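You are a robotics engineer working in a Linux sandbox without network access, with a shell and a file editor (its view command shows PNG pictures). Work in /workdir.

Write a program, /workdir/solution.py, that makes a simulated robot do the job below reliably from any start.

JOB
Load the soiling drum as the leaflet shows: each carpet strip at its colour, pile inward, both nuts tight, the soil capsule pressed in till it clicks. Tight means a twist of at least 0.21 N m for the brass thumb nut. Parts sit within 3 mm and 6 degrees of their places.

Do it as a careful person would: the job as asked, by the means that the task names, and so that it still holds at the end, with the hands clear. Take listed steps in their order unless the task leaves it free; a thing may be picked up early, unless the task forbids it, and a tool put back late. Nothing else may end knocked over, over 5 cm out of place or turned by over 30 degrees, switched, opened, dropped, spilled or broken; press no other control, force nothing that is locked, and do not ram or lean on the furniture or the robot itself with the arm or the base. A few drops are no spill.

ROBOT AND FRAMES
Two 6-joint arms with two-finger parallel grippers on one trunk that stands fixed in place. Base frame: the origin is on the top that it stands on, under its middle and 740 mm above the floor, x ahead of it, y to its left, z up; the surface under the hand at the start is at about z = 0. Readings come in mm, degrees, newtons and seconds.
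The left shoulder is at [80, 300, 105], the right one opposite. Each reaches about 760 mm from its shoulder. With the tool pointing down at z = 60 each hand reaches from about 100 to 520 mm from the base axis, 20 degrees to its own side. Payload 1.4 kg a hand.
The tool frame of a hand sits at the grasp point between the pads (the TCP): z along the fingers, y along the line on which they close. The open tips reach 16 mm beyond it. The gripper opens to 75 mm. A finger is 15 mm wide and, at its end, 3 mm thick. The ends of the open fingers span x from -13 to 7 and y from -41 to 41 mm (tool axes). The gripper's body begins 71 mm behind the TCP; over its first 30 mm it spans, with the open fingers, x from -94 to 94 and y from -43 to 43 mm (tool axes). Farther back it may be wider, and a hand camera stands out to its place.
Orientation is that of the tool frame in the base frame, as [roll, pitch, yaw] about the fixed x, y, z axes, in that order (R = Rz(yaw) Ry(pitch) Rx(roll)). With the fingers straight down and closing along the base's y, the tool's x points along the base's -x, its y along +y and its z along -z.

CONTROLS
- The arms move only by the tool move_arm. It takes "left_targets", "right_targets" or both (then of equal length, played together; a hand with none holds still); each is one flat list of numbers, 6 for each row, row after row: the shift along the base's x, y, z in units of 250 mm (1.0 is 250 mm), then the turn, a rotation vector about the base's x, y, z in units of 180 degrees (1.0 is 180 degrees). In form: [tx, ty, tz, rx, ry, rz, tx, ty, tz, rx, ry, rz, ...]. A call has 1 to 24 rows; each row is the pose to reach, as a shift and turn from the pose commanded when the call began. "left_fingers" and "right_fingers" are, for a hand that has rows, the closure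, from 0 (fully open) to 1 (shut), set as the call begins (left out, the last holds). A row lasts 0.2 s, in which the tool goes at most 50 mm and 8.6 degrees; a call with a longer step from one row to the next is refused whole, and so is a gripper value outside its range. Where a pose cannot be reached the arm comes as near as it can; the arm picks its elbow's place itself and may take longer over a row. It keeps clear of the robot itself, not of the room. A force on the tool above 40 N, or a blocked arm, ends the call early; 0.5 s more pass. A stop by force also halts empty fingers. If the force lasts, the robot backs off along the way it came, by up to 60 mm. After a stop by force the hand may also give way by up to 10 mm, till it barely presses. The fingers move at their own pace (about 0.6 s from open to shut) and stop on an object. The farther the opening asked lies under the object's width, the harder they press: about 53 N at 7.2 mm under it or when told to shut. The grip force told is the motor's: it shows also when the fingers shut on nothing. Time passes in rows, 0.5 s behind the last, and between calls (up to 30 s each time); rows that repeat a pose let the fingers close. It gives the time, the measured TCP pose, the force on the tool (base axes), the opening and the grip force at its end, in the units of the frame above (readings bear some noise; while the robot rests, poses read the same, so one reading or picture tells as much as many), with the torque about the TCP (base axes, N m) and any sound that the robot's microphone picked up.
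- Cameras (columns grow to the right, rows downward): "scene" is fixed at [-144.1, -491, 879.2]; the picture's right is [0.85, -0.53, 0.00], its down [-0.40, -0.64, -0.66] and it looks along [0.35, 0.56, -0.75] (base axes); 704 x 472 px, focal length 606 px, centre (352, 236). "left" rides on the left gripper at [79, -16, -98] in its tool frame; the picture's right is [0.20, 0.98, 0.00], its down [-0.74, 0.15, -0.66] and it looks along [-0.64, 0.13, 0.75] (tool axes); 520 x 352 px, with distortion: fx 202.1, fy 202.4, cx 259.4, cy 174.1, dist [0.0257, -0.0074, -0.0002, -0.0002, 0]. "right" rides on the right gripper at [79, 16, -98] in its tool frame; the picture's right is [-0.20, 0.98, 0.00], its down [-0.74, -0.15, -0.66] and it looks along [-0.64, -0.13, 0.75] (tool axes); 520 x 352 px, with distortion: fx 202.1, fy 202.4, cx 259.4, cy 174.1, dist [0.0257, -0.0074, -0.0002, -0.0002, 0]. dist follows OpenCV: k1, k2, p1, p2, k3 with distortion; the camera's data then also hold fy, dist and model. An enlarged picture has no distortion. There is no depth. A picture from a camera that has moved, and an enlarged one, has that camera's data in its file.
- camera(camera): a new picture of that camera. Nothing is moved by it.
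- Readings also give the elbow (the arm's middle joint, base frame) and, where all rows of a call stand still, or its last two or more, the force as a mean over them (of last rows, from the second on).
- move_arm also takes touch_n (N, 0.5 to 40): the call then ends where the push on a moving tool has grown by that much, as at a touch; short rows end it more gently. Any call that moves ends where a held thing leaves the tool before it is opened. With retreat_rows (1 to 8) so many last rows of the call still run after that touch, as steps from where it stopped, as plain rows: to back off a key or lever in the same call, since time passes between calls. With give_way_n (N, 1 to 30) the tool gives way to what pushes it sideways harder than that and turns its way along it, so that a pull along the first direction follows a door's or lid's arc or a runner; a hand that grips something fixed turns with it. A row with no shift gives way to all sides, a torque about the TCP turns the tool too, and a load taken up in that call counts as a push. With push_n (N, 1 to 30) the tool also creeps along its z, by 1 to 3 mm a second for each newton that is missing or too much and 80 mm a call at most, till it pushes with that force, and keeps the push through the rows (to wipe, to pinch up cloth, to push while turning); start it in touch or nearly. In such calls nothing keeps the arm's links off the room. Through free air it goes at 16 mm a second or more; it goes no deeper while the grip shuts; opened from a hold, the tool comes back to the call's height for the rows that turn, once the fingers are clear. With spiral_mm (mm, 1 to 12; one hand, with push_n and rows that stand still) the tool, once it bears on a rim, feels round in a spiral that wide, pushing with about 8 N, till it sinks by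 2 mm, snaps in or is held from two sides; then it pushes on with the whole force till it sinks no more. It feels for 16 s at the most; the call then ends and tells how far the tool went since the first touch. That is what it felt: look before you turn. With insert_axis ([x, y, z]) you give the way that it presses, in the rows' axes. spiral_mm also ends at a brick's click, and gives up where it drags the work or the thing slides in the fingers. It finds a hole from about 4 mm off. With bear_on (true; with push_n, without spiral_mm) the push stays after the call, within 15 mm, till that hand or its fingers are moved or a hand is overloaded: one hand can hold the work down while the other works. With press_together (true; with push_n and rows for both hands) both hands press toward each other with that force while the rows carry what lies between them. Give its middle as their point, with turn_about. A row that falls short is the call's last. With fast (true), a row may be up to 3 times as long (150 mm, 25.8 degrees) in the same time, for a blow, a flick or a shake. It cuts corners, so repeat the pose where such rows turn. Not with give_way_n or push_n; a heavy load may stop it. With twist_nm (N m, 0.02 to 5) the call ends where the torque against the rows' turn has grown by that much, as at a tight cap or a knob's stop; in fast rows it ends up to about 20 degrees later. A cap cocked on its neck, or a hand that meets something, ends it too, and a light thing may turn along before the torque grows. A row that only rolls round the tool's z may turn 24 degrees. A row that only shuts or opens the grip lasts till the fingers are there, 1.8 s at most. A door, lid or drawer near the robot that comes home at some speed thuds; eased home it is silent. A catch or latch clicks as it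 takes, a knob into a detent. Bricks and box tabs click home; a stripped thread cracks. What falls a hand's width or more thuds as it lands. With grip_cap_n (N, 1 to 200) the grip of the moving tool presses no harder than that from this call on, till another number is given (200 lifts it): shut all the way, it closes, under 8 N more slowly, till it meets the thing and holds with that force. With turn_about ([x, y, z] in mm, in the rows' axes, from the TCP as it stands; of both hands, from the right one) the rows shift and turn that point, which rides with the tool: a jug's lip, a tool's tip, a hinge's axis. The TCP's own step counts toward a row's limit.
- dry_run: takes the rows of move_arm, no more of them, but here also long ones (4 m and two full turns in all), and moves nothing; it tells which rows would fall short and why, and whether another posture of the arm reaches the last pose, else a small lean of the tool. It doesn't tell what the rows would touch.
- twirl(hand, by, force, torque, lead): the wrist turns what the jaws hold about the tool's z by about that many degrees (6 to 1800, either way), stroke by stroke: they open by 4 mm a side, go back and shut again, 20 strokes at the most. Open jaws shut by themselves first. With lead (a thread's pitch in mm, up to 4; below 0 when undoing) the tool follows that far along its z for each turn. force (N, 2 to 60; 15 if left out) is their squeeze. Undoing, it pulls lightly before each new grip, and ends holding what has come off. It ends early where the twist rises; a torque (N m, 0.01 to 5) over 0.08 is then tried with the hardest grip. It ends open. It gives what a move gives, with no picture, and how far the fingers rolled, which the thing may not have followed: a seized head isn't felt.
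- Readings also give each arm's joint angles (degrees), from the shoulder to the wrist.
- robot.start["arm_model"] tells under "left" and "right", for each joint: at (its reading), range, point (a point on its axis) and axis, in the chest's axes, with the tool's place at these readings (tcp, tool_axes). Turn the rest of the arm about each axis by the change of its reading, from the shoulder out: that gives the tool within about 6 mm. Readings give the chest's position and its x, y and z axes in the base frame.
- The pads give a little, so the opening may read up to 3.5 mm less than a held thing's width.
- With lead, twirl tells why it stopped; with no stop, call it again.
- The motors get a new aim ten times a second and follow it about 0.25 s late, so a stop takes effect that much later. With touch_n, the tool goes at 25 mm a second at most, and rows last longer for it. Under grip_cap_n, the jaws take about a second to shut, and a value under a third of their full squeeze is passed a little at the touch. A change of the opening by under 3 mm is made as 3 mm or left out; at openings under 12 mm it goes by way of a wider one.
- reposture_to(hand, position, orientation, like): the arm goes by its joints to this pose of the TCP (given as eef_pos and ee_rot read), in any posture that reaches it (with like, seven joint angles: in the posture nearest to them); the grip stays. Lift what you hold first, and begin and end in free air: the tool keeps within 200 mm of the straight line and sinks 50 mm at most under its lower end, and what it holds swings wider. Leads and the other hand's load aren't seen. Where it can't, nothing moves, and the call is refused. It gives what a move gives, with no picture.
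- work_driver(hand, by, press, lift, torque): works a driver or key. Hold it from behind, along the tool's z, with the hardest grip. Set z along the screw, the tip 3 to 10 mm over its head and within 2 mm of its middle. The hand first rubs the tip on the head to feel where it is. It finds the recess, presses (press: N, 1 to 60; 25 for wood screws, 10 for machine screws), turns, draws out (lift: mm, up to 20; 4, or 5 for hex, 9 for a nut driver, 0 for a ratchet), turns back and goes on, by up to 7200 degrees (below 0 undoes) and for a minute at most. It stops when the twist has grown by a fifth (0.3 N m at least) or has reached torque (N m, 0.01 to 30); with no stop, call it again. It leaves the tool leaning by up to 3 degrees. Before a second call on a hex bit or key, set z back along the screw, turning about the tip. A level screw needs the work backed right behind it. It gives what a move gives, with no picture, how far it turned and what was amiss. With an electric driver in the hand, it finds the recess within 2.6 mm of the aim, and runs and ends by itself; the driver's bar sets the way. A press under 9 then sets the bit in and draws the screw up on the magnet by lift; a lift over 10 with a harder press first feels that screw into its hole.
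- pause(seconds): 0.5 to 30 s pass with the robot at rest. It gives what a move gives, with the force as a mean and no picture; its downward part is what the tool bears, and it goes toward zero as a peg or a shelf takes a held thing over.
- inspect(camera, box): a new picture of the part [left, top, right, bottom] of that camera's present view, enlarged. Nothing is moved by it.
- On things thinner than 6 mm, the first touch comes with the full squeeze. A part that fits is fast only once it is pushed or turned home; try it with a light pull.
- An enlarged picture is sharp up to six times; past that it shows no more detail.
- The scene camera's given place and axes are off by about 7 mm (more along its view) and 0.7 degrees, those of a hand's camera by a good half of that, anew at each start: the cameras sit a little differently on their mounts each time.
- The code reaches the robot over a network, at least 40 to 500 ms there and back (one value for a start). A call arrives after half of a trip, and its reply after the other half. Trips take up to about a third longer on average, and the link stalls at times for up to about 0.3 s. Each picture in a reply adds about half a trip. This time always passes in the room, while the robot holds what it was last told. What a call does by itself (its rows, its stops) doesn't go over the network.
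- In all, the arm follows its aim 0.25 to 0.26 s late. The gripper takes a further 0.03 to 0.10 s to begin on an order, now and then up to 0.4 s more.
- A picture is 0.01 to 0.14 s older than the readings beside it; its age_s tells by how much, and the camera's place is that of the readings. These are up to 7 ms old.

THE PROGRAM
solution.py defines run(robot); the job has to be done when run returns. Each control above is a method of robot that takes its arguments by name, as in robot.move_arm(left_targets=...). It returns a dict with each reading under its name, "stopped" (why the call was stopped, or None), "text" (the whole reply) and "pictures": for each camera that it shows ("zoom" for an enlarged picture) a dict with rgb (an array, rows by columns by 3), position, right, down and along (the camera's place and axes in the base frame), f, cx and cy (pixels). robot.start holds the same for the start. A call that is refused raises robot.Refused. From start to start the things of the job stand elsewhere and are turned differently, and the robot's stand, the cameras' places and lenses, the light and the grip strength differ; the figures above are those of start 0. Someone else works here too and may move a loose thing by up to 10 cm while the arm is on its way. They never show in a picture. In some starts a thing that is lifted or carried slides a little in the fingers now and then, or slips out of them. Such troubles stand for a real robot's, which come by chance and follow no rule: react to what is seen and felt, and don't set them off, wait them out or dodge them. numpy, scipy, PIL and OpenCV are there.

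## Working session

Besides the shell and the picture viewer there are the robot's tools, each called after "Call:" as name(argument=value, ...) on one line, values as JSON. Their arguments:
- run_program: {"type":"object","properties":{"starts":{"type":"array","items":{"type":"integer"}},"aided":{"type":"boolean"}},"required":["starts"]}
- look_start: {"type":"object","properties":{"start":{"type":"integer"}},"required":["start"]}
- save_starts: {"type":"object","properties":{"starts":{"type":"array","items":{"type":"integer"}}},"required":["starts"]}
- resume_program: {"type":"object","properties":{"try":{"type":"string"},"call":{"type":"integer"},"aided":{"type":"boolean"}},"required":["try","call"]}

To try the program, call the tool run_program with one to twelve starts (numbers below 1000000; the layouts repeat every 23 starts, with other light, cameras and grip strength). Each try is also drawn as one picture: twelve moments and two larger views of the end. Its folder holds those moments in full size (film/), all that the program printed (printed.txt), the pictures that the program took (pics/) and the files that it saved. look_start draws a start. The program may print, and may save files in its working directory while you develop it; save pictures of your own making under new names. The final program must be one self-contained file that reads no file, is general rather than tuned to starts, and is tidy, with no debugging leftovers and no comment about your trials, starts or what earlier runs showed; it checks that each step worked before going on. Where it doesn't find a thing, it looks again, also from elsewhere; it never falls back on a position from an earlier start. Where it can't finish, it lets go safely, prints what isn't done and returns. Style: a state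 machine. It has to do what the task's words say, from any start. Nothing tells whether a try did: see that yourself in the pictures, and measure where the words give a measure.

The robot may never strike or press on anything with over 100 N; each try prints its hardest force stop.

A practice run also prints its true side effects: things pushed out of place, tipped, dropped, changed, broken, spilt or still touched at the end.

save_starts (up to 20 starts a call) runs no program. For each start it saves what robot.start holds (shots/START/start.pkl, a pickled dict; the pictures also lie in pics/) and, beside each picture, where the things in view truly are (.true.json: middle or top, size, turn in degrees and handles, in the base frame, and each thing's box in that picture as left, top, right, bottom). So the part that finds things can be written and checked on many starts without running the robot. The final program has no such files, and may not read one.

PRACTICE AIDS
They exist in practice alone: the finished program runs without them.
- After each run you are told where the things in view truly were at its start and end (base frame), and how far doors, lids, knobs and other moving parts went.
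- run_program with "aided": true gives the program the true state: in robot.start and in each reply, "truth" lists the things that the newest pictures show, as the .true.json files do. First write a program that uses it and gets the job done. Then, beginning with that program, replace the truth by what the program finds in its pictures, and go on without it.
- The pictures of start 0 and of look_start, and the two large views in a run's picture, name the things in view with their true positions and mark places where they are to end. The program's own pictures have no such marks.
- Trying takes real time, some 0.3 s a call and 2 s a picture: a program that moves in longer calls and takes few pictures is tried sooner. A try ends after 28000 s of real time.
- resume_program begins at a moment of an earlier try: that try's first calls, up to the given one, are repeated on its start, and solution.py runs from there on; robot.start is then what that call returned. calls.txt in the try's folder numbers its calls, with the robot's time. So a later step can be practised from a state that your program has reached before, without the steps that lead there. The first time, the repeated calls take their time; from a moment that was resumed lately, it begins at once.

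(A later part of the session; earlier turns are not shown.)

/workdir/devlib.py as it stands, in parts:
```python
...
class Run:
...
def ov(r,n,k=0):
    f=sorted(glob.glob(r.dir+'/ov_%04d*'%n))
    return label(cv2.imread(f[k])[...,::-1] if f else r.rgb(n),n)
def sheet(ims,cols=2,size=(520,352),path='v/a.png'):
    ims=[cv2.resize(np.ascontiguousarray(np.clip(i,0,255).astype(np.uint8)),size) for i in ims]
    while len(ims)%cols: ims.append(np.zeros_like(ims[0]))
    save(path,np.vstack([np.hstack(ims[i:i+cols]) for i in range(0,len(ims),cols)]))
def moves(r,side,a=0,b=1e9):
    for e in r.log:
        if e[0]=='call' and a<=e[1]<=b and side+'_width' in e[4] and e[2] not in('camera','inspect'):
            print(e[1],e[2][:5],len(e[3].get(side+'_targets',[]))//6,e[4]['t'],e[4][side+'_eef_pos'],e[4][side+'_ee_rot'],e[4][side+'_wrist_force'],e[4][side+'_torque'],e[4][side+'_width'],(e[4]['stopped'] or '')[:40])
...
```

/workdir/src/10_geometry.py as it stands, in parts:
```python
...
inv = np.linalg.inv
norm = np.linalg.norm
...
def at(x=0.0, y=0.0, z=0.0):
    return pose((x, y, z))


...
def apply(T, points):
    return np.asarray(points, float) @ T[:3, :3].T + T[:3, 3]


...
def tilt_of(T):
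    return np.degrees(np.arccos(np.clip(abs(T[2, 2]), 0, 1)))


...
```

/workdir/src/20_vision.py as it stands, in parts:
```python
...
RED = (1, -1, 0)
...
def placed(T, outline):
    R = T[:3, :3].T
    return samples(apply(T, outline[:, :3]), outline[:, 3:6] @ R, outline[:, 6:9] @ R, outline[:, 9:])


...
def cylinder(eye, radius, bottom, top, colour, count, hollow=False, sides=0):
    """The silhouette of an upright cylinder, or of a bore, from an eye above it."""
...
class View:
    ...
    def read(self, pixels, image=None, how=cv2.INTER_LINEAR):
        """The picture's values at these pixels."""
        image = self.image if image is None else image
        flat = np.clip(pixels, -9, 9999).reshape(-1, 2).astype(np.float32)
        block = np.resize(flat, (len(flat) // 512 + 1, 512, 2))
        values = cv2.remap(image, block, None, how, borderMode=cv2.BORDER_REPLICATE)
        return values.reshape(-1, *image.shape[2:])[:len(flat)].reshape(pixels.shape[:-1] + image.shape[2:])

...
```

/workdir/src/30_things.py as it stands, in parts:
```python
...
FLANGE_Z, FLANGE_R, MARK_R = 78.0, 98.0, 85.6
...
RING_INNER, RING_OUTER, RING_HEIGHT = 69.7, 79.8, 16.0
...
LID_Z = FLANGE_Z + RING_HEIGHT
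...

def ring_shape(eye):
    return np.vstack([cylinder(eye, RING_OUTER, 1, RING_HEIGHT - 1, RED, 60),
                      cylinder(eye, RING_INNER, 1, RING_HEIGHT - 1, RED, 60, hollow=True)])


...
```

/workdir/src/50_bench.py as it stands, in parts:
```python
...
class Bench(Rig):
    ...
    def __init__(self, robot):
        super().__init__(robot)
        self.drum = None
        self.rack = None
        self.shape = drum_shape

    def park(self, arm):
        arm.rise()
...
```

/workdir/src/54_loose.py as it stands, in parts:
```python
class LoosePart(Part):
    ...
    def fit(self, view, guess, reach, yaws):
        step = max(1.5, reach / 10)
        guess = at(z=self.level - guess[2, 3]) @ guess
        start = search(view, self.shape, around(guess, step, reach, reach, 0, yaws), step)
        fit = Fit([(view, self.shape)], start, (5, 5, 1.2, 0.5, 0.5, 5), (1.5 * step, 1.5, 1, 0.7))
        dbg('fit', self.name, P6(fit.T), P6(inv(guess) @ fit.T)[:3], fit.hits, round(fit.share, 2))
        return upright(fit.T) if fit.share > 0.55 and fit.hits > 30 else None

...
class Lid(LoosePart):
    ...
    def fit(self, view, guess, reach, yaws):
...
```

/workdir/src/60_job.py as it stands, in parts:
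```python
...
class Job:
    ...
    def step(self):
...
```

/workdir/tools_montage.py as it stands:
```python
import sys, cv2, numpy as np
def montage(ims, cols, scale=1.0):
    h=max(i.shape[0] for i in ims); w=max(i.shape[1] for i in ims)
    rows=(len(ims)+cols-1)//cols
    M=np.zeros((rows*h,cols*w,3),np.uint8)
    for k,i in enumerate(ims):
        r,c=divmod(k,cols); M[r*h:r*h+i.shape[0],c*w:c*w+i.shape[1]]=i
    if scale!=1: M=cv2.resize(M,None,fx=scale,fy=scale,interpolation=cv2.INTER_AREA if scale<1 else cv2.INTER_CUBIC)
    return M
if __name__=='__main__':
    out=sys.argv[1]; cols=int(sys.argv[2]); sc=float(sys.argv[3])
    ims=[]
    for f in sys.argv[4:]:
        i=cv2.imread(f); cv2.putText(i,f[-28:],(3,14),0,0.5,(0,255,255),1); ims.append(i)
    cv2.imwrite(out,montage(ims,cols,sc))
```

```bash
cd /workdir && cat src/54_loose.py src/60_job.py dev/harness.py dev/m5.py dev/all.py build.py devlib.py
```

```text
class LoosePart(Part):
    """A part that lies anywhere on the top, and may be moved while the hand is on its way."""

    shape = None
    size = 0.0
    level = 0.0
    yaws = (0,)
    opening = FULL_OPENING
    force = 200.0

    def spots(self, view):
        """Places in this view where the part may be."""
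        raise NotImplementedError

    def grasps(self):
        """Tool poses that grip the part where it lies, the better ones first."""
        raise NotImplementedError

    def extent(self, T, margin):
        return apply(T, grid(*[(-self.size - margin, self.size + margin)] * 2, (0,)))

    def fit(self, view, guess, reach, yaws):
        step = max(1.5, reach / 10)
        guess = at(z=self.level - guess[2, 3]) @ guess
        start = search(view, self.shape, around(guess, step, reach, reach, 0, yaws), step)
        fit = Fit([(view, self.shape)], start, (5, 5, 1.2, 0.5, 0.5, 5), (1.5 * step, 1.5, 1, 0.7))
        dbg('fit', self.name, P6(fit.T), P6(inv(guess) @ fit.T)[:3], fit.hits, round(fit.share, 2))
        return upright(fit.T) if fit.share > 0.55 and fit.hits > 30 else None

    def spot_in(self, arm, view):
        """The part's pose, if it is at one of the likely places of this view."""
        for spot in self.spots(view)[:3]:
            if norm(spot[:2] - self.bench.drum[:2, 3]) > FLANGE_R:
                guess = at(spot[0], spot[1], self.level)
                found = self.fit(arm.look(self.extent(guess, 30)), guess, 20, self.yaws)
                if found is not None:
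                    return found
        return None

    def find(self):
        self.arm.grip(FULL_OPENING)
        for view in self.bench.scan(self.arm, None if self.lying is None else self.lying[:3, 3]):
            found = self.spot_in(self.arm, view)
            if found is not None:
                self.lying = found
                return
        raise Trouble("it is not found")

    def choose_grasp(self):
        best, room = None, 0.0
        for T in self.grasps():
            if self.arm.reaches(T, at(z=18) @ T, margin=3):
                clearance = min(20.0, self.bench.clearance(self.arm, T, self.opening))
                if clearance > room:
                    best, room = T, clearance
                if room == 20.0:
                    break
        if best is None:
            raise Trouble("it cannot be gripped where it lies")
        return inv(self.lying) @ best

    def pick(self):
        arm = self.arm
        grasp = self.choose_grasp()
        arm.travel(arm.raised(self.lying @ grasp, SAFE_Z))
        arm.grip(self.opening)
        for height, reach in ((55, 15), (25, 5)):
            arm.glide(arm.eased(at(z=height) @ self.lying @ grasp), 20)
            found = self.fit(arm.look(self.extent(self.lying, reach + 8)), self.lying, reach, (0,))
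            if found is None:
                raise Trouble("it is no longer where it was")
            self.lying = found
        self.take(grasp, self.force)
        arm.shift(UP * 18)

    def carry_over(self, target):
        """Take the part to a place at the drum, above the studs."""
        self.arm.rise(SAFE_Z + 5)
        self.arm.travel(self.arm.eased(target @ inv(self.held), target[:3, 3]))


def middles(patches):
    return [patch.mean(0) for patch in sorted(patches, key=len, reverse=True)]


class Tumbler(LoosePart):
    name = "tumbler"
    widths = (38, 47)
    shape = staticmethod(tumbler_shape)
    size = 30.0
    yaws = span(56, 8)
    opening = 62.0
    LEAN = 23.0

    def spots(self, view):
        return middles(blobs(view, merged(colour_mask(view, "yellow", 0.5), 9), TUMBLER_Z, 750, 3500))

    def grasps(self):
        """Across two of the upper balls."""
        for turn, lean in ((0, self.LEAN), (0, 10), (180, self.LEAN), (180, 10), (0, 0), (180, 0)):
            for yaw in (60, 180, 300):
                yield self.lying @ pinch(7.25 * heading(yaw) + UP * BALLS[0, 2], yaw + turn, lean, 11.5)

    def measure(self):
        """See how the tumbler sits in the fingers."""
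        view = self.arm.look(apply(self.carried, grid((-35, 35), (-35, 35), (0, 40))))
        start = search(view, tumbler_shape, around(self.carried, 1.5, 3, 3, 3, (0,), span(8, 4), span(8, 4)), 1.5)
        fit = Fit([(view, tumbler_shape)], self.carried, (2, 2, 2, 6, 6, 4), (3, 2, 1, 0.7), start)
        dbg('held', P6(inv(self.carried) @ fit.T), round(fit.share, 2), fit.doubt(), self.arm.width)
        if fit.share > 0.5:
            self.held = inv(self.arm.tool) @ fit.T

    def over(self, z):
        """The tool pose that has the tumbler on the drum's axis with its lowest point at the height z."""
        arm, drum = self.arm, self.bench.drum
        # The fingers' corners need the room between the piles, and the camera has to miss the studs.
        yaw = min((30, 150, 210, 330), key=lambda a: abs(wrap(bearing(drum[:3, 0]) + a - arm.azimuth(drum[:3, 3]))))
        tool = pinch((0, 0, 0), yaw, self.LEAN, 0)
        balls = apply(tool @ self.held, BALLS)
        middle = balls.mean(0)
        return arm.eased(drum @ at(-middle[0], -middle[1], z + BALL_R - balls[:, 2].min()) @ tool, apply(drum, UP * z))

    def place(self):
        arm = self.arm
        arm.rise(SAFE_Z + 10)
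        arm.travel(self.over(STUD_TOP + 10))
        self.bench.sight_drum(arm)
        self.measure()
        arm.settle(self.over(FLANGE_Z), 1.5, 2)
        arm.lower(self.over(25))
        # The fingers would bear on the strips if the hand went any lower.
        arm.settle(self.over(FLOOR_Z + 6), 0.8, 3)
        dbg('lag', arm.force, P6(inv(self.bench.drum) @ self.carried))
        if arm.tool[2, 3] > self.over(FLOOR_Z + 16)[2, 3]:
            raise Trouble("it does not go down into the drum")
        self.let_go(4.5)
        arm.shift(UP * 50)

    def check(self):
        self.bench.overview()
        self.level = FLOOR_Z
        guess = self.bench.drum @ at(z=FLOOR_Z)
        found = self.fit(self.bench.left.look(self.extent(guess, 20)), guess, 18, self.yaws)
        return found is not None


class Ring(LoosePart):
    name = "seal ring"
    widths = (5, 12.5)
    shape = staticmethod(ring_shape)
    size = RING_OUTER
    opening = 34.0

    def spots(self, view):
        """The centres of circles through the orange patches."""
        found = []
        for patch in sorted(blobs(view, colour_mask(view, "orange", 0.6), 8, 900, 15000), key=len, reverse=True):
            xy = patch[:, :2]
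            x, y, rest = np.linalg.lstsq(np.c_[2 * xy, np.ones(len(xy))], (xy ** 2).sum(1), rcond=None)[0]
            if 55 ** 2 < rest + x * x + y * y < 95 ** 2:
                found.append(np.array([x, y, 0]))
        return found

    def grasps(self):
        """By the wall, with the ring to the left of the fingers."""
        middle = self.lying[:3, 3]
        for lean, roll in grid((0, 10, 20, 30), (-55, -70, -40, -85, -25, -10, 10, 30)):
            yaw = self.arm.azimuth(middle) + roll
            yield pinch(middle + (RING_INNER + RING_OUTER) / 2 * heading(yaw - 90) + UP * 8, yaw, lean)

    def measure(self):
        arm = self.arm
        view = arm.look()
        start = search(view, ring_shape, around(self.carried, 1.5, 4, 4, 6, (0,), span(4, 2), span(4, 2)), 1.5)
        fit = Fit([(view, ring_shape)], self.carried, (3, 3, 3, 3, 3, 0.1), (3, 2, 1, 0.7), start)
        dbg('held', P6(inv(self.carried) @ fit.T), round(fit.share, 2), fit.doubt(), arm.width)
        if fit.share > 0.4:
            self.held = inv(arm.tool) @ fit.T

    def over(self, z, aside=(0, 0)):
        """The tool pose that has the ring round the drum's axis at the height z."""
        drum = self.bench.drum
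        side = min((0, 180), key=lambda a: norm(apply(drum, 70 * heading(a)) - self.arm.foot))
        ring = drum @ at(*aside, z) @ rz(side - bearing(inv(self.held)[:3, 3]))
        return self.arm.eased(ring @ inv(self.held), ring[:3, 3], 1.5)

    def place(self):
        arm = self.arm
        arm.rise(SAFE_Z + 5)
        arm.travel(self.over(STUD_TOP + 18))
        self.bench.sight_drum(arm)
        self.measure()
        arm.settle(self.over(STUD_TOP + 8))
        arm.settle(self.over(97))
        self.bench.sight_drum(arm)
        self.measure()
        arm.settle(self.over(COLLAR_Z + 5), 0.6, 3)
        dbg('aim', P6(inv(self.bench.drum) @ self.carried))
        lag = arm.lower(self.over(FLANGE_Z - 2), 3, 6)
        dbg('lag', lag, arm.force)
        self.measure()
        self.let_go(6)
        self.bench.shape = ringed_drum_shape
        arm.shift(UP * 45)

    def check(self):
        view = self.bench.overview()
        seat = self.bench.drum @ at(z=FLANGE_Z)
        fit = Fit([(view, ring_shape)], seat, (4, 4, 3, 3, 3, 0.1), (5, 3, 1.5, 0.8))
        off = inv(seat) @ fit.T
        dbg('check', P6(off), fit.share)
        return fit.share > 0.5 and norm(off[:3, 3]) < 2 and tilt_of(off) < 1


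class Lid(LoosePart):
    name = "lid"
    widths = (30, 39)
    shape = staticmethod(lid_shape)
    size = 85.0
    opening = 56.0
    LEAN = 25.0

    def spots(self, view):
        return middles(blobs(view, dark_mask(view), KNOB_TOP / 2, 650, 2200))

    def fit(self, view, guess, reach, yaws):
        knob = search(view, knob_shape, around(guess, 1.5, reach, reach), 1.5)
        knob = Fit([(view, knob_shape)], knob, (5, 5, 1, 0.3, 0.3, 0.1), (3, 2, 1))
        if knob.share < 0.6:
            return None
        turns = span(90, 1) if reach >= 20 else span(4, 1)
        start = search(view, holes_shape, around(knob.T, 1.5, 3, 3, 0, turns), 1.0)
        fit = Fit([(view, lid_shape)], start, (5, 5, 2, 0.7, 0.7, 3), (3, 2, 1, 0.7), contrast=5)
        dbg('fit', self.name, P6(fit.T), P6(inv(guess) @ fit.T)[:3], fit.hits, round(fit.share, 2), knob.share)
        return upright(fit.T) if fit.share > 0.5 else None

    def grasps(self):
        """By the knob, turned so that the arm reaches the drum and the camera sees both holes there."""
        drum = self.bench.drum
        toward = wrap(self.arm.azimuth(drum[:3, 3]) - bearing(drum[:3, 0]), 180)
        for roll, turn in grid((20, 10, 0, 30), (0, 180)):
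            yield self.lying @ pinch(UP * (KNOB_TOP - 11), toward - roll * np.sign(toward) + turn, self.LEAN)

    def measure(self, eye):
        """See from the camera of the arm eye where the held lid is. Only its own hand sees a hole well."""
        guess = self.carried
        view = eye.look(apply(guess, spokes(12) * (LID_R + 8) + UP * LID_TOP))
        start = search(view, lid_body_shape, around(guess, 1.5, 4, 4, 6, (0,), span(2, 2), span(2, 2)), 1.5)
        fit = Fit([(view, lid_body_shape)], guess, (3, 3, 3, 3, 3, 0.01), (2, 1, 0.6), start, 5)
        if eye is self.arm:
            start = search(view, holes_shape, around(fit.T, 1, yaws=span(8, 0.5)), 1.0)
            fit = Fit([(view, lid_shape)], guess, (1, 1, 2, 3, 3, 3), (1.5, 1, 0.6), start, 5)
        dbg('held', eye.side, P6(inv(guess) @ fit.T), round(fit.share, 2), np.round([fit.doubt((0, 86, 0)), fit.doubt((0, -86, 0))], 2), self.arm.width)
        dbg('   at', P6(inv(self.bench.drum) @ fit.T))
        if fit.share < 0.35:
            raise Trouble("it is not seen in the hand")
        self.held = inv(self.arm.tool) @ fit.T

    def seat(self, lid):
        """The lid's place nearest to this pose."""
        return max((self.bench.drum @ rz(a) for a in (0, 180)), key=lambda T: T[:3, 0] @ lid[:3, 0])

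    def holes(self):
        """The mouths of the held lid's holes, measured from the tops of their studs."""
        ends = grid((0,), (-STUD_R, STUD_R), (0,))
        return apply(inv(self.seat(self.carried)) @ self.carried, ends) - ends - UP * STUD_TOP

    def over(self, z, aside=(0, 0), turn=0.0):
        drum = self.bench.drum
        lids = [drum @ at(*aside, z) @ rz(a + turn) for a in (0, 180)]
        lid = min(lids, key=lambda T: (T @ inv(self.held))[:3, 0] @ heading(self.arm.azimuth(drum[:3, 3])))
        return self.arm.eased(lid @ inv(self.held), lid[:3, 3], 1.5)

    def place(self):
        arm, eye = self.arm, self.bench.left
        self.measure(arm)
        self.bench.watch()
        arm.rise(SAFE_Z + 15)
        arm.travel(self.over(STUD_TOP + 18))
        self.measure(eye)
        arm.glide(self.over(STUD_TOP + 7))
        for _ in range(3):
            self.measure(eye)
            dbg('holes', self.holes().ravel())
            arm.settle(self.over(STUD_TOP + 4), 0.5, 2)
        self.measure(eye)
        dbg('holes', self.holes().ravel())
        lag = arm.lower(self.over(STUD_TOP - 7), 3)
        self.measure(eye)
        dbg('lag', lag, arm.force, self.holes().ravel())
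        if self.holes()[:, 2].max() > -2.5:
            raise Trouble("it does not go over the studs")
        lag = arm.lower(self.over(LID_Z - 2), 4)
        self.measure(eye)
        dbg('lag', lag, arm.force, self.holes().ravel())
        self.let_go(14)
        arm.shift(UP * 30)

    def check(self):
        self.bench.park(self.arm)
        view = self.bench.watch()
        seat = self.bench.drum @ at(z=LID_Z)
        fit = Fit([(view, lid_body_shape)], seat, (3, 3, 5, 3, 3, 1), (5, 3, 1.5, 0.8), contrast=5)
        off = inv(seat) @ fit.T
        dbg('check', P6(off), fit.share)
        return fit.share > 0.5 and norm(off[:3, 3]) < 2.5 and tilt_of(off) < 1.5
# ---------------------------------------------------------------- the state machine

class Job:
    """Each state is a method that does its step and names the next state."""

    TRIES = 5

    def __init__(self, robot):
        self.bench = Bench(robot)
        self.parts = None
        self.failures = 0
        self.state = "wake"

    @property
    def part(self):
        return self.parts[0]

    def step(self):
        snap(self, self.state)
        dbg('==', self.state, self.part.name if self.parts else '')
        try:
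            self.state = getattr(self, self.state)()
        except Trouble as trouble:
            print("%s, %s: %s" % (self.part.name if self.parts else "bench", self.state, trouble))
            self.failures += 1
            self.state = "end" if self.state == "stop" else "recover" if self.failures < self.TRIES else "stop"

    def wake(self):
        bench = self.bench
        for arm in (bench.left, bench.right):
            bench.park(arm)
        for arm in (bench.left, bench.right):
            bench.find_fingers(arm)
        return "survey"

    def survey(self):
        bench = self.bench
        bench.find_drum()
        bench.find_studs(bench.calibrate(bench.left))
        self.parts = [Strip(bench, colour, i) for colour in ("cream", "red") for i in range(3)]
        return "find"

    def find(self):
        self.bench.take_over(self.part.arm)
        self.part.find()
        return "pick"

    def pick(self):
        self.part.pick()
        return "place"

    def place(self):
        self.part.place()
        return "check"

    def check(self):
        if not self.part.check():
            raise Trouble("it is not in its place")
        return "secure"

    def secure(self):
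        self.part.secure()
        self.parts.pop(0)
        self.failures = 0
        return "find" if self.parts else "stop"

    def recover(self):
        return "stop"

    def stop(self):
        for arm in (self.bench.left, self.bench.right):
            self.bench.park(arm)
        return "end"


def run(robot):
    job = Job(robot)
    while job.state != "end":
        job.step()
# ---- dev harness
import pickle as _pk, io as _io, os as _os, time as _tm, types as _ty, traceback as _tb
np.set_printoptions(precision=2, suppress=True, linewidth=200)
_D = dict(n=0, log=[], ov=0, overlays=True)
_print = print
def print(*a, **k):
    with open('dbg.txt', 'a') as f: _print(*a, file=f)
    if not (a and str(a[0]).startswith('  ')): _print(*a)
class _Proxy:
    def __init__(s, r): s._r = r; s.start = r.start; s.Refused = r.Refused
    def __getattr__(s, name):
        f = getattr(s._r, name)
        def g(**kw):
            try:
                out = f(**kw)
            except s.Refused as e:
                print('   [%d] REFUSED' % _D['n'], name, e); raise
            _D['n'] += 1
            if 't' in out: _D['t'] = out['t']
            if 'truth' in out: _D['truth'] = out['truth']
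            _D['log'].append(('call', _D['n'], name, kw, {k: v for k, v in out.items() if k != 'pictures'}))
            for p in out.get('pictures', {}).values(): p['n'] = _D['n']
            if out.get('stopped'): print('   [%d] stopped:' % _D['n'], out['stopped'])
            if name in ('twirl',): print('   [%d]' % _D['n'], {k: v for k, v in out.items() if k not in _D['keys']})
            else:
                for k in out:
                    if k not in _D['keys'] and name not in ('camera', 'inspect'): print('   [%d] %s: %s' % (_D['n'], k, out[k]))
            return out
        return g
def dbg(*a): print('  [%d %.0fs]' % (_D['n'], _D.get('t', 0)), *a)
def P6(T): return np.r_[T[:3, 3], turn_of(T)]
_vi = View.__init__
def _vinit(s, picture, T=None):
    _vi(s, picture, T); s.n = picture.get('n', 0)
    if s.n: _D['log'].append(('view', s.n, s.T.copy(), {k: v for k, v in picture.items() if k != 'rgb'}))
View.__init__ = _vinit
_fi = Fit.__init__
def _finit(s, sights, guess, *a, **k):
    _fi(s, sights, guess, *a, **k)
    _D['log'].append(('fit', _D['n'], [v.n for v, _ in sights], guess, s.T, s.hits, s.share))
    if _D['overlays']:
        v, shape = sights[-1]
        im = np.clip(v.image, 0, 255).astype(np.uint8)[..., ::-1].copy()
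        for T, col in ((guess, (255, 0, 255)), (s.T, (0, 255, 0))):
            for u in v.project(placed(T, shape(apply(inv(T), v.eye)))[:, :3]):
                if np.abs(u).max() < 2000: cv2.circle(im, tuple(int(x) for x in np.round(u * 16)), 12, col, -1, cv2.LINE_AA, 4)
        cv2.putText(im, '%d %.2f' % (s.hits, s.share), (3, 345), 0, 0.5, (0, 255, 255), 1)
        _D['ov'] += 1
        cv2.imwrite('ov_%04d_%04d.jpg' % (v.n, _D['ov']), im, [1, 88])
Fit.__init__ = _finit
class _PK(_pk.Pickler):
    def persistent_id(s, o):
        if isinstance(o, _Proxy): return 'robot'
        if isinstance(o, (type, _ty.FunctionType)) and globals().get(o.__name__) is o: return 'g:' + o.__name__
class _UP(_pk.Unpickler):
    def persistent_load(s, i): return _D['robot'] if i == 'robot' else globals()[i[2:]]
def snap(job, tag=''):
    with open('state_%04d_%s.pkl' % (_D['n'], tag), 'wb') as f: _PK(f).dump((job, _D['n'], _D['keys']))
_run = run
def run(robot):
    r = _D['robot'] = _Proxy(robot); _D['keys'] = set(robot.start) | {'left_mean force', 'right_mean force', "left joints allow a turn about the tool's z of", "right joints allow a turn about the tool's z of", 'stopped', 'text', 'pictures', 'truth'}
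    if 'truth' in robot.start: _D['truth'] = robot.start['truth']
    t0 = _tm.time()
    try:
        if RESUME:
            job, _D['n'], _D['keys'] = _UP(open(RESUME, 'rb')).load()
        else:
            job = Job(r)
        main(job)
    except Exception:
        print(_tb.format_exc())
    finally:
        _pk.dump(_D['log'], open('log.pkl', 'wb'))
        print('real %.0f s cpu %.0f s calls %d robot %.0f s' % (_tm.time() - t0, _tm.process_time(), _D['n'], _D.get('t', 0)))
JOB=[]
def main(job):
    b=job.bench; JOB.append(job)
    dbg(Nut(b,1).tighten()); b.left.grip(46); b.left.shift(UP*30); b.left.rise(); dbg(b.left.chain.limits.T)
    job.parts=[Nut(b,-1),Capsule(b)]; job.state='find'
    while job.state != "end":
        job.step()
def main(job):
    while job.state != "end":
        job.step()
"""build.py [main file] [resume state]  -> solution.py (dev);  build.py final -> clean file"""
import sys,glob,re
src='\n\n'.join(open(f).read() for f in sorted(glob.glob('/workdir/src/[0-9]*.py')))
if sys.argv[1]=='final':
    src=''.join(l for l in src.splitlines(True) if not re.match(r'\s*(dbg|snap)\(',l))
    open(sys.argv[2] if len(sys.argv)>2 else '/workdir/solution.py','w').write(src)
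else:
    res=None
    if len(sys.argv)>2:
        res=glob.glob('/workdir/'+sys.argv[2]); assert len(res)==1,res; res=res[0]; print(res)
    open('/workdir/solution.py','w').write(src+'\n\nRESUME=%r\n'%res+open('/workdir/dev/harness.py').read()+'\n'+open('/workdir/dev/'+sys.argv[1]+'.py').read())
compile(open('/workdir/solution.py').read(),'s','exec')
import glob, pickle, sys, os
def source(parts=None):
    return '\n\n'.join(open(f).read() for f in sorted(glob.glob('/workdir/src/[0-9]*.py')))
exec(compile(source(),'core','exec'),globals())
np.set_printoptions(precision=2,suppress=True,linewidth=170)
from tools_montage import montage
def save(path,rgb): cv2.imwrite(path,np.ascontiguousarray(np.clip(rgb,0,255).astype(np.uint8)[...,::-1]))
def draw(view,outline=None,sc=2,col=(0,255,0),im=None,gain=1,pts=None):
    if im is None: im=cv2.resize(np.clip(view.image*gain,0,255).astype(np.uint8),None,fx=sc,fy=sc,interpolation=cv2.INTER_CUBIC)
    P=outline[:,:3] if outline is not None else pts
    if P is not None:
      for u in view.project(P):
        if np.abs(u).max()<2000: cv2.circle(im,tuple(np.round(((u+.5)*sc-.5)*16).astype(int)),14,col,-1,cv2.LINE_AA,4)
    return im
def show(view,shape,T,**k): return draw(view,placed(T,shape(apply(inv(T),view.eye))),**k)
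class Run:
    def __init__(s,name):
        s.dir=glob.glob('/workdir/runs/'+name+'*')[0]; s.log=pickle.load(open(s.dir+'/log.pkl','rb'))
        s.meta={e[1]:e for e in s.log if e[0]=='view'}
        files=sorted(f for f in glob.glob(s.dir+'/pics/*.png') if not os.path.basename(f).startswith('000'))
        ns=[e[1] for e in s.log if e[0]=='call' and e[2] in('camera','inspect')]
        s.files=dict(zip(ns[::-1],files[::-1]))
    def rgb(s,n): return cv2.imread(s.files[n])[...,::-1]
    def view(s,n):
        v=s._view(n); v.n=n; return v
    def _view(s,n):
        e=s.meta[n]; return View(dict(e[3],rgb=s.rgb(n)),e[2])
    def reply(s,n): return [e for e in s.log if e[0]=='call' and e[1]<=n and 'left_width' in e[4]][-1][4]
def dbg(*a): print(*a)
def P6(T): return np.r_[T[:3, 3], turn_of(T)]
def label(im,t):
    im=np.ascontiguousarray(im); cv2.putText(im,str(t),(3,14),0,0.5,(255,255,0),1); return im
def ov(r,n,k=0):
    f=sorted(glob.glob(r.dir+'/ov_%04d*'%n))
    return label(cv2.imread(f[k])[...,::-1] if f else r.rgb(n),n)
def sheet(ims,cols=2,size=(520,352),path='v/a.png'):
    ims=[cv2.resize(np.ascontiguousarray(np.clip(i,0,255).astype(np.uint8)),size) for i in ims]
    while len(ims)%cols: ims.append(np.zeros_like(ims[0]))
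    save(path,np.vstack([np.hstack(ims[i:i+cols]) for i in range(0,len(ims),cols)]))
def moves(r,side,a=0,b=1e9):
    for e in r.log:
        if e[0]=='call' and a<=e[1]<=b and side+'_width' in e[4] and e[2] not in('camera','inspect'):
            print(e[1],e[2][:5],len(e[3].get(side+'_targets',[]))//6,e[4]['t'],e[4][side+'_eef_pos'],e[4][side+'_ee_rot'],e[4][side+'_wrist_force'],e[4][side+'_torque'],e[4][side+'_width'],(e[4]['stopped'] or '')[:40])
def fitdims(vs,mk,p0,T,reach=(4,2,1,.6,.4),spread=(10,10,.1,.3,.3,30),each=True,prior=.05):
    """each view gets its own xy shift; dims are shared"""
    p=np.array(p0,float); n=len(p); Ts=[T]*len(vs) if not isinstance(T,list) else list(T)
    for r in reach:
        for it in range(2):
            D=[]
            for i,v in enumerate(vs):
                f=Fit([(v,mk(p))],Ts[i],spread,(r,),contrast=5); Ts[i]=f.T
                eye=apply(inv(f.T),v.eye)
                D.append((eye,)+v.edges(placed(f.T,mk(p)(eye)),max(1.5,r*v.scale(f.T[:3,3])),5)+(f.share,))
            def res(q):
                return np.concatenate([((v.project(apply(Ts[i]@at(*q[n+2*i:n+2*i+2]),mk(q[:n])(d[0])[d[2],:3]))-d[3][d[2]])*d[4][d[2]]).sum(1) for i,(v,d) in enumerate(zip(vs,D))]+[(q[:n]-p0)*prior])
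            q=least_squares(res,np.r_[p,np.zeros(2*len(vs))],loss='cauchy',f_scale=1).x; p=q[:n]; Ts=[Ts[i]@at(*q[n+2*i:n+2*i+2]) for i in range(len(vs))]
    print(p,[round(d[5],2) for d in D]); [print('   ',P6(t)) for t in Ts]
    return [show(v,mk(p),t,sc=1) for v,t in zip(vs,Ts)]
def fits(r,n): return [e for e in r.log if e[0]=='fit' and n in e[2]]
```

```bash
cd /workdir && rm -f v/a.png && python3 -c "
from devlib import *
r=Run('022')
sheet([ov(r,469),ov(r,470),ov(r,461),ov(r,455)],2,(780,528))
moves(r,'left',439,449)
"
```

```text
440 move_ 5 726.1 [293.9, 193.3, 128.5] [-179.8, -1.8, -97.1] [1.5, 0.0, -0.7] [-0.01, 0.01, 0.01] 36.5 
441 move_ 2 727.3 [293.7, 193.6, 128.2] [-179.9, -1.8, -96.2] [0.3, -0.4, 0.6] [-0.04, 0.01, 0.0] 36.5 
442 move_ 5 729.2 [293.6, 193.7, 128.2] [-179.9, -1.8, -96.2] [0.1, -0.7, -0.2] [0.05, 0.02, 0.09] 25.4 
443 move_ 24 733.3 [293.3, 193.6, 128.0] [-179.5, -1.7, -112.4] [1.5, 0.7, 1.5] [-0.2, -0.28, 0.02] 25.2 stopped in row 7 (left hand): the torque
444 move_ 5 735.2 [293.4, 193.7, 128.0] [-179.5, -1.8, -112.6] [0.8, 0.1, -0.8] [0.04, 0.01, -0.03] 37.2 
445 move_ 2 736.4 [293.9, 193.3, 127.7] [-180.0, -1.8, -96.3] [0.1, 0.9, -0.1] [-0.03, 0.0, 0.01] 37.2 
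446 move_ 5 738.3 [293.6, 193.8, 127.6] [179.9, -1.8, -96.2] [0.5, -1.1, 1.2] [-0.01, 0.03, -0.04] 26.4 
447 move_ 9 740.8 [294.3, 195.7, 127.5] [-179.8, -1.1, -108.4] [0.7, 0.7, 0.6] [-0.08, 0.04, -0.07] 25.0 stopped in row 7 (left hand): the torque
448 move_ 5 742.7 [294.3, 195.7, 127.3] [-179.8, -1.0, -108.5] [0.7, 0.2, 1.0] [0.05, -0.03, 0.0] 45.8 
449 move_ 4 744.2 [294.1, 196.3, 156.6] [-179.7, -1.0, -108.4] [-0.1, 0.4, -0.2] [0.04, -0.04, -0.02] 45.8 
```

View /workdir/v/a.png

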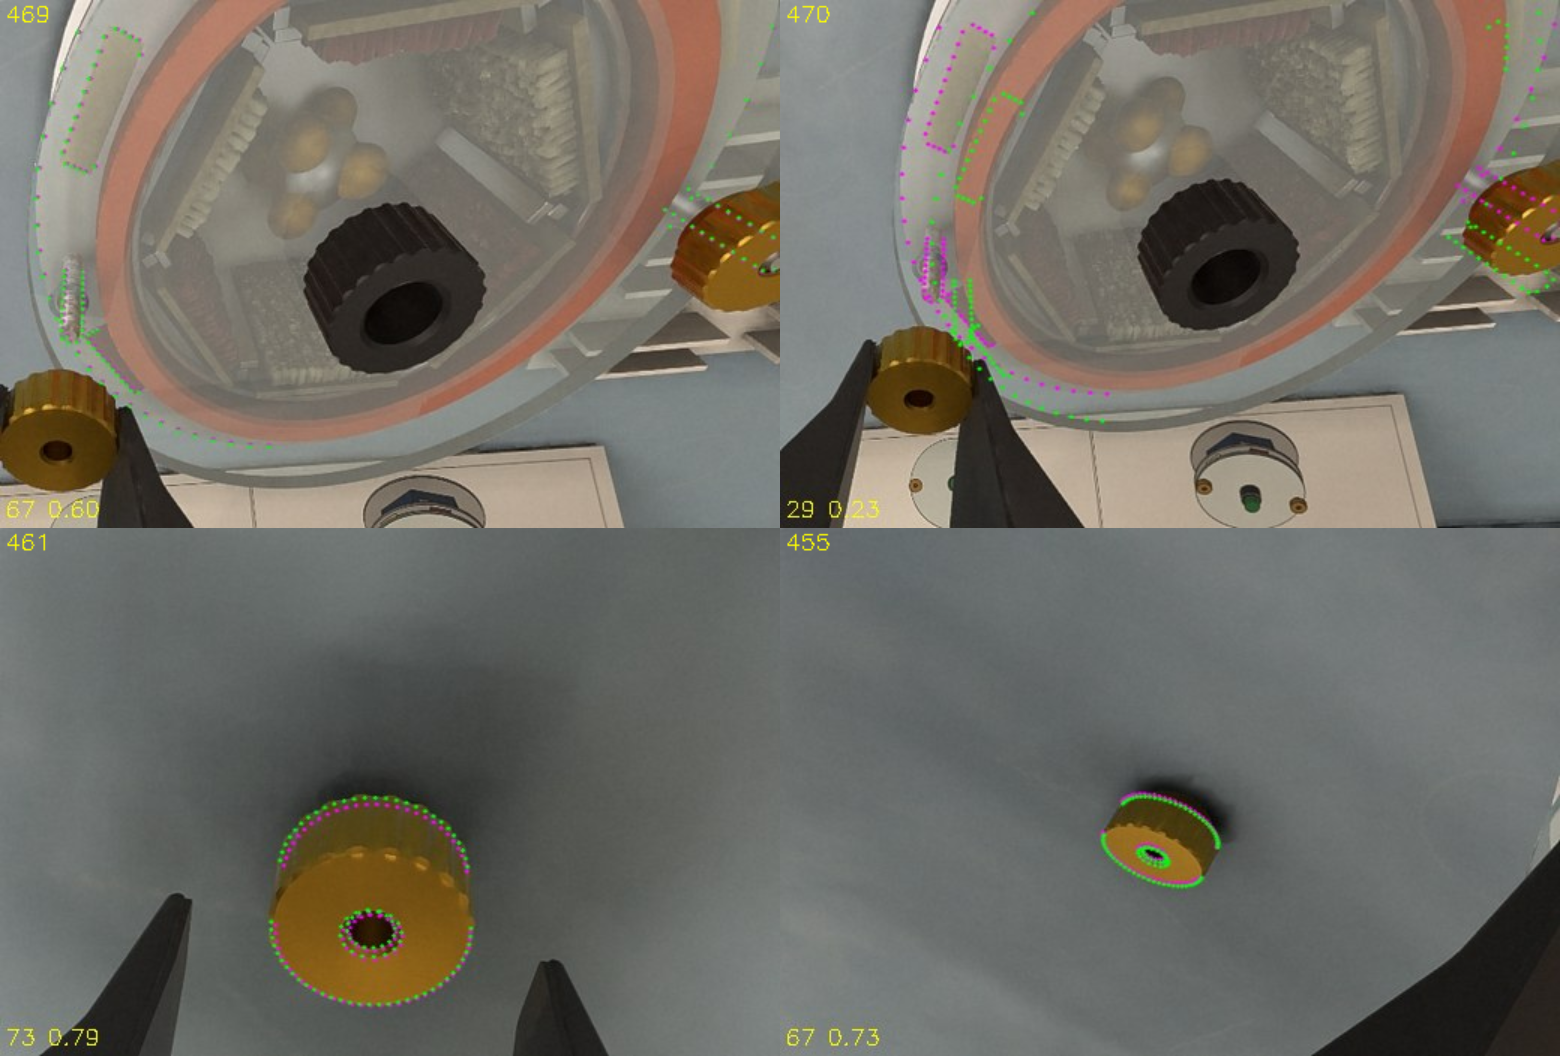

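```bash
cd /workdir && python3 - <<'E'
import re
def sub(f,a,b,n=1):
    s=open(f).read(); assert s.count(a)>=1,(f,a); open(f,'w').write(s.replace(a,b) if n==0 else s.replace(a,b,n))
sub('src/50_bench.py','''        self.shape = drum_shape

''','''        self.body = drum_shape
        self.landmarks = []

    def shape(self, eye):
        """The drum's outline with that of the parts that sit on it."""
        return np.vstack([self.body(eye)] + [placed(T, shape(apply(inv(T), eye))) for T, shape in self.landmarks])

''')
sub('src/54_loose.py','self.bench.shape = ringed_drum_shape','self.bench.body = ringed_drum_shape')
sub('src/30_things.py','''def ring_shape(eye):
    return np.vstack([cylinder(eye, RING_OUTER, 1, RING_HEIGHT - 1, RED, 60),
                      cylinder(eye, RING_INNER, 1, RING_HEIGHT - 1, RED, 60, hollow=True)])''','''def ring_rim_shape(eye):
    return cylinder(eye, RING_OUTER, 1, RING_HEIGHT - 1, RED, 60)


def ring_shape(eye):
    return np.vstack([ring_rim_shape(eye), cylinder(eye, RING_INNER, 1, RING_HEIGHT - 1, RED, 60, hollow=True)])''')
sub('src/54_loose.py','''        return fit.share > 0.5 and norm(off[:3, 3]) < 2 and tilt_of(off) < 1
''','''        self.lying = fit.T
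        return fit.share > 0.5 and norm(off[:3, 3]) < 2 and tilt_of(off) < 1

    def secure(self):
        self.bench.landmarks.append((at(*(inv(self.bench.drum) @ self.lying)[:2, 3], FLANGE_Z), ring_rim_shape))
''')
sub('src/54_loose.py','''        return fit.share > 0.5 and norm(off[:3, 3]) < 2.5 and tilt_of(off) < 1.5''','''        self.lying = fit.T
        return fit.share > 0.5 and norm(off[:3, 3]) < 2.5 and tilt_of(off) < 1.5

    def secure(self):
        self.bench.landmarks.append((at(*(inv(self.bench.drum) @ self.lying)[:2, 3], LID_Z), knob_shape))''')
E
cat > dev/m5.py <<'E'
JOB=[]
def main(job):
    b=job.bench; JOB.append(job)
    b.body=ringed_drum_shape; b.landmarks=[(at(z=FLANGE_Z),ring_rim_shape),(at(z=LID_Z),knob_shape)]; b.__dict__.pop('shape',None)
    while job.state != "end":
        job.step()
E
python3 build.py m5 'runs/022_start2/state_0466*'
```

```text
/workdir/runs/022_start2/state_0466_place.pkl
```

Call:
resume_program(try="022_start2", call=466)

```text
start 2: the program ran to its end; ended at 1022 s after 139 calls; force stops 0; side effects: none; picture: runs/023_start2/film.png
truly, at the start (base frame, mm): cream carpet strip middle [312.0, 285.0, 48.0], turned -90.0 degrees; red carpet strip middle [312.0, 375.0, 48.0], turned -90.0 degrees; cream carpet strip middle [358.0, 285.0, 48.0], turned -90.0 degrees; red carpet strip middle [358.0, 375.0, 48.0], turned -90.0 degrees; cream carpet strip middle [404.0, 285.0, 48.0], turned -90.0 degrees; red carpet strip middle [404.0, 375.0, 48.0], turned -90.0 degrees; studded tumbler middle [121.0, -130.0, 19.0], turned -123.0 degrees; orange seal ring middle [265.0, 565.0, 8.0], turned -104.0 degrees; clear drum lid middle [367.0, -151.0, 17.0], turned -89.0 degrees; brass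 thumb nut middle [157.0, 48.0, 10.0], turned -60.0 degrees; brass thumb nut middle [207.0, -136.0, 10.0], turned -109.0 degrees; soil capsule middle [240.0, 440.0, 34.0], turned -90.0 degrees; notebook middle [575.0, -370.0, 7.0], turned -86.0 degrees; soiling drum middle [295.0, 110.0, 61.0], turned -90.0 degrees; leaflet middle [585.0, 111.0, 133.0], turned -90.0 degrees
truly, at the end (base frame, mm): cream carpet strip middle [269.0, 66.0, 49.0], turned 150.0 degrees; red carpet strip middle [244.0, 111.0, 49.0], turned 90.0 degrees; cream carpet strip middle [270.0, 154.0, 49.0], turned 30.0 degrees; red carpet strip middle [321.0, 66.0, 49.0], turned -150.0 degrees; cream carpet strip middle [346.0, 110.0, 49.0], turned -90.0 degrees; red carpet strip middle [320.0, 154.0, 49.0], turned -30.0 degrees; studded tumbler middle [296.0, 113.0, 25.0], turned -135.0 degrees; orange seal ring middle [296.0, 110.0, 86.0], turned 170.0 degrees; clear drum lid middle [296.0, 109.0, 111.0], turned -90.0 degrees; brass thumb nut middle [295.0, 197.0, 112.0], turned -85.0 degrees; brass thumb nut middle [295.0, 23.0, 112.0], turned -80.0 degrees; soil capsule middle [296.0, 109.0, 119.0], turned -167.0 degrees; soiling drum middle [295.0, 110.0, 61.0], turned -90.0 degrees; notebook middle [575.0, -370.0, 7.0], turned -86.0 degrees
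real 410 s cpu 3 s calls 605 robot 1022 s
```

```bash
cd /workdir && grep -v '] stopped in' runs/023_start2/dbg.txt | cut -c1-170
```

```text
  [466 0s] == place thumb nut 2
  [469 775s] drum left [ 0.73  0.    0.77  0.18 -0.02 -0.33] 116 0.58 0.21
  [470 775s] held [-0.55  0.61  0.67  0.54  0.81  0.  ] 0.79 0.4681127043116931 26.6
  [474 781s] aim [-0.02  0.09  0.43 -0.18  0.    0.2 ]
   [475] stopped: stopped in row 3 (left hand): the force on the tool changed by as much as was asked; the commanded pose now lies on the row's line, as far along as the 
  [476 784s] lag -0.1366394460880258 [-0.1 -0.1  0.3]
  [477 784s] held [-0.15  0.5   0.44  0.25 -0.1   0.  ] 0.76 0.4426079487998328 26.6
  [477 784s] now [ -1.99   0.16 112.31   0.29   0.24  53.86]
  [479 787s] == check thumb nut 2
  [483 792s] drum left [-0.39  0.02 -0.95  0.28  0.19 -0.09] 109 0.54 0.24
  [484 792s] nut [ -0.48   0.11 109.61  -0.89  -0.35   0.  ] 0.72
  [484 792s] == secure thumb nut 2
  [490 801s] hold [ 0.25  0.2  -0.73  0.03  0.21  0.16] 0.20821876473839127
  [493 809s] stroke 219.79754063480885 [  0.41   1.05 125.08] [-0.11, -0.06, 0.03]
  [497 816s] hold [-0.86  0.83  0.86 -0.01 -0.38 -0.  ] 0.37688056737349557
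  [500 824s] stroke 219.88809947879156 [  0.25   1.45 125.4 ] [-0.01, 0.04, 0.02]
  [504 831s] hold [ 0.55  0.74  0.01 -0.13 -0.06  0.17] 0.1410045265570394
  [506 836s] stroke 219.58936040812193 [  0.4    0.9  126.14] [0.0, -0.02, 0.06]
  [510 844s] hold [ 0.39 -0.33  2.2  -0.31 -0.29  0.09] 0.4271198082453951
  [512 850s] stroke 219.78807119872056 [  0.36   1.12 127.57] [0.04, 0.07, 0.02]
  [516 857s] hold [ 0.28  0.97 -0.89  0.16  0.2   0.28] 0.2569094732776696
  [518 864s] stroke 220.08768611884034 [  0.07   0.89 125.34] [-0.07, -0.01, -0.03]
  [521 870s] hold [ 0.16  0.27 -0.52  0.   -0.01 -0.11] 0.010060227331575316
  [523 876s] stroke 219.88051420245802 [  0.42   1.33 125.71] [-0.14, -0.01, 0.01]
  [525 881s] hold [ 0.43 -0.36 -0.75 -0.    0.36 -0.42] 0.356406554464255
  [527 886s] stroke 219.6775541528491 [  0.82   1.42 126.52] [0.07, 0.03, 0.01]
  [531 893s] hold [ 0.36  0.13  0.16 -0.04 -0.11  0.17] 0.11685814896258882
  [533 901s] stroke 219.88524101585722 [ -0.06   1.23 125.83] [-0.09, -0.13, -0.01]
  [536 907s] hold [-1.02  0.22  0.36  0.03  0.2   0.29] 0.19871110022674401
  [538 913s] stroke 219.48613825364237 [  0.94   1.64 126.25] [-0.16, -0.05, 0.04]
  [540 918s] hold [-0.7  -0.28  0.31 -0.52 -0.25 -0.39] 0.5786784110732809
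   [542] stopped: stopped in row 10 (left hand): the torque grew by the amount asked; the commanded pose is now the measured one
  [542 925s] stroke 177.19622247834357 [  0.41   1.7  126.73] [-0.07, -0.04, -0.02]
  [546 932s] hold [ 0.12  0.4   0.82  0.01 -0.03 -0.04] 0.03342345176027427
   [548] stopped: stopped in row 12 (left hand): the torque grew by the amount asked; the commanded pose is now the measured one
  [551 945s] hold [ 0.92 -0.27  0.67 -0.02  0.12  0.1 ] 0.120691743229624
   [553] stopped: stopped in row 3 (left hand): the torque grew by the amount asked; the commanded pose is now the measured one
  [556 952s] nut [ -0.27  -0.   102.22  -0.34  -0.69   0.  ] 0.61
  [556 952s] == find soil capsule
  [563 961s] fit soil capsule [245.98 427.48  64.51  -0.02   0.01   2.58] [-0.94 -1.85  0.51] 31 0.57
  [563 961s] == pick soil capsule
  [567 968s] fit soil capsule [246.22 427.67  64.87   0.01   0.04   5.04] [0.25 0.18 0.87] 33 0.61
  [569 969s] fit soil capsule [245.12 426.59  66.22   0.19   0.05   4.99] [-1.19 -0.98  2.22] 38 0.7
  [572 974s] take soil capsule 25.7 [ 0.13 -0.12  0.15  0.18 -0.2  -0.11]
  [574 977s] == place soil capsule
  [577 982s] drum left [-0.31  0.84 -0.01  0.52  0.24  0.1 ] 93 0.43 0.28
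  [578 982s] drum left [-0.3   0.88 -0.07  0.67  0.27  0.15] 112 0.52 0.32
  [579 982s] bore [-0.15  0.    0.06 -0.    0.   -0.  ] 0.5
  [580 982s] held [-1.97 -1.58  2.26  0.21 -0.73 -0.  ] 0.44 0.8090540760984257 25.7
  [582 987s] aim [-0.1  -0.48  0.07  0.05  0.26  0.22]
   [583] stopped: stopped in row 3 (left hand): the force on the tool changed by as much as was asked; the commanded pose now lies on the row's line, as far along as the 
   [584] stopped: stopped in row 4 (left hand): the force on the tool changed by as much as was asked; the commanded pose now lies on the row's line, as far along as the 
  [584 990s] lag 17.51555066881599 [-0.2  0.3 -0.9]
  [585 991s] wiggle [-1.09  1.    3.68 -0.16 -0.24  0.2 ] [-0.7  0.1  4.8]
  [586 992s] wiggle [-1.41  1.47  2.9  -0.57 -0.67  0.17] [-1.4 -0.6  9.5]
   [587] stopped: stopped in row 3 (left hand): the force on the tool changed by as much as was asked; the commanded pose now lies on the row's line, as far along as the 
   [588] stopped: stopped in row 3 (left hand): the force on the tool changed by as much as was asked; the commanded pose now lies on the row's line, as far along as the 
  [588 995s] lag 14.827786679974878 [-0.3  0.1 -0.8]
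   [589] stopped: stopped in row 8 (left hand): the force on the tool changed by as much as was asked; the commanded pose now lies on the row's line, as far along as the 
   [590] stopped: stopped in row 6 (left hand): the force on the tool changed by as much as was asked; the commanded pose now lies on the row's line, as far along as the 
  [590 999s] lag 27.035606713378684 [-1.4 -0.1 -0.9]
  [591 999s] held [-0.27 -0.54  0.28  0.21 -0.6   0.  ] 0.52 0.6283883398541816 25.4
  [592 1001s] [ -5.7    3.65 170.78  -0.48  -1.68 -70.79] [-1.1  0.6  2.1] [0.01, 0.01, -0.01]
  [593 1003s] [ -5.58   3.71 169.21  -0.5   -1.78 -70.82] [-0.1 -0.4  4.9] [0.04, 0.02, -0.02]
  [594 1004s] [ -5.9    4.   168.33  -0.43  -2.42 -70.75] [-0.8  0.8  6.6] [0.06, 0.05, 0.0]
  [595 1006s] [ -6.09   4.13 167.8   -0.45  -2.63 -70.74] [0.1 1.1 9.4] [0.05, 0.03, 0.0]
  [596 1007s] [ -6.47   4.47 167.04  -0.5   -3.05 -70.75] [-1.7  0.2 10.4] [0.03, -0.02, -0.03]
  [597 1009s] [ -6.66   4.68 166.29  -0.54  -3.37 -70.76] [-1.2  0.7 13. ] [0.07, 0.06, -0.02]
  [598 1010s] [ -6.98   4.81 165.72  -0.59  -3.89 -70.75] [-2.1  0.2 15.9] [0.11, 0.14, -0.02]
  [599 1012s] [ -7.15   4.96 165.36  -0.63  -4.31 -70.75] [-2.   1.3 17.3] [0.09, 0.12, -0.03]
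  [600 1013s] [ -7.06   5.21 164.96  -0.6   -5.06 -70.72] [-2.9  1.8 18.8] [0.07, 0.14, -0.02]
   [601] heard: snap
  [601 1015s] [ -5.74   4.07 150.56  -0.45  -3.57 -70.78] [-1.4  1.2 12.7] [0.02, 0.13, -0.02]
  [603 1018s] == check soil capsule
  [604 1018s] == secure soil capsule
  [604 1018s] == stop 
real 410 s cpu 3 s calls 605 robot 1022 s
```

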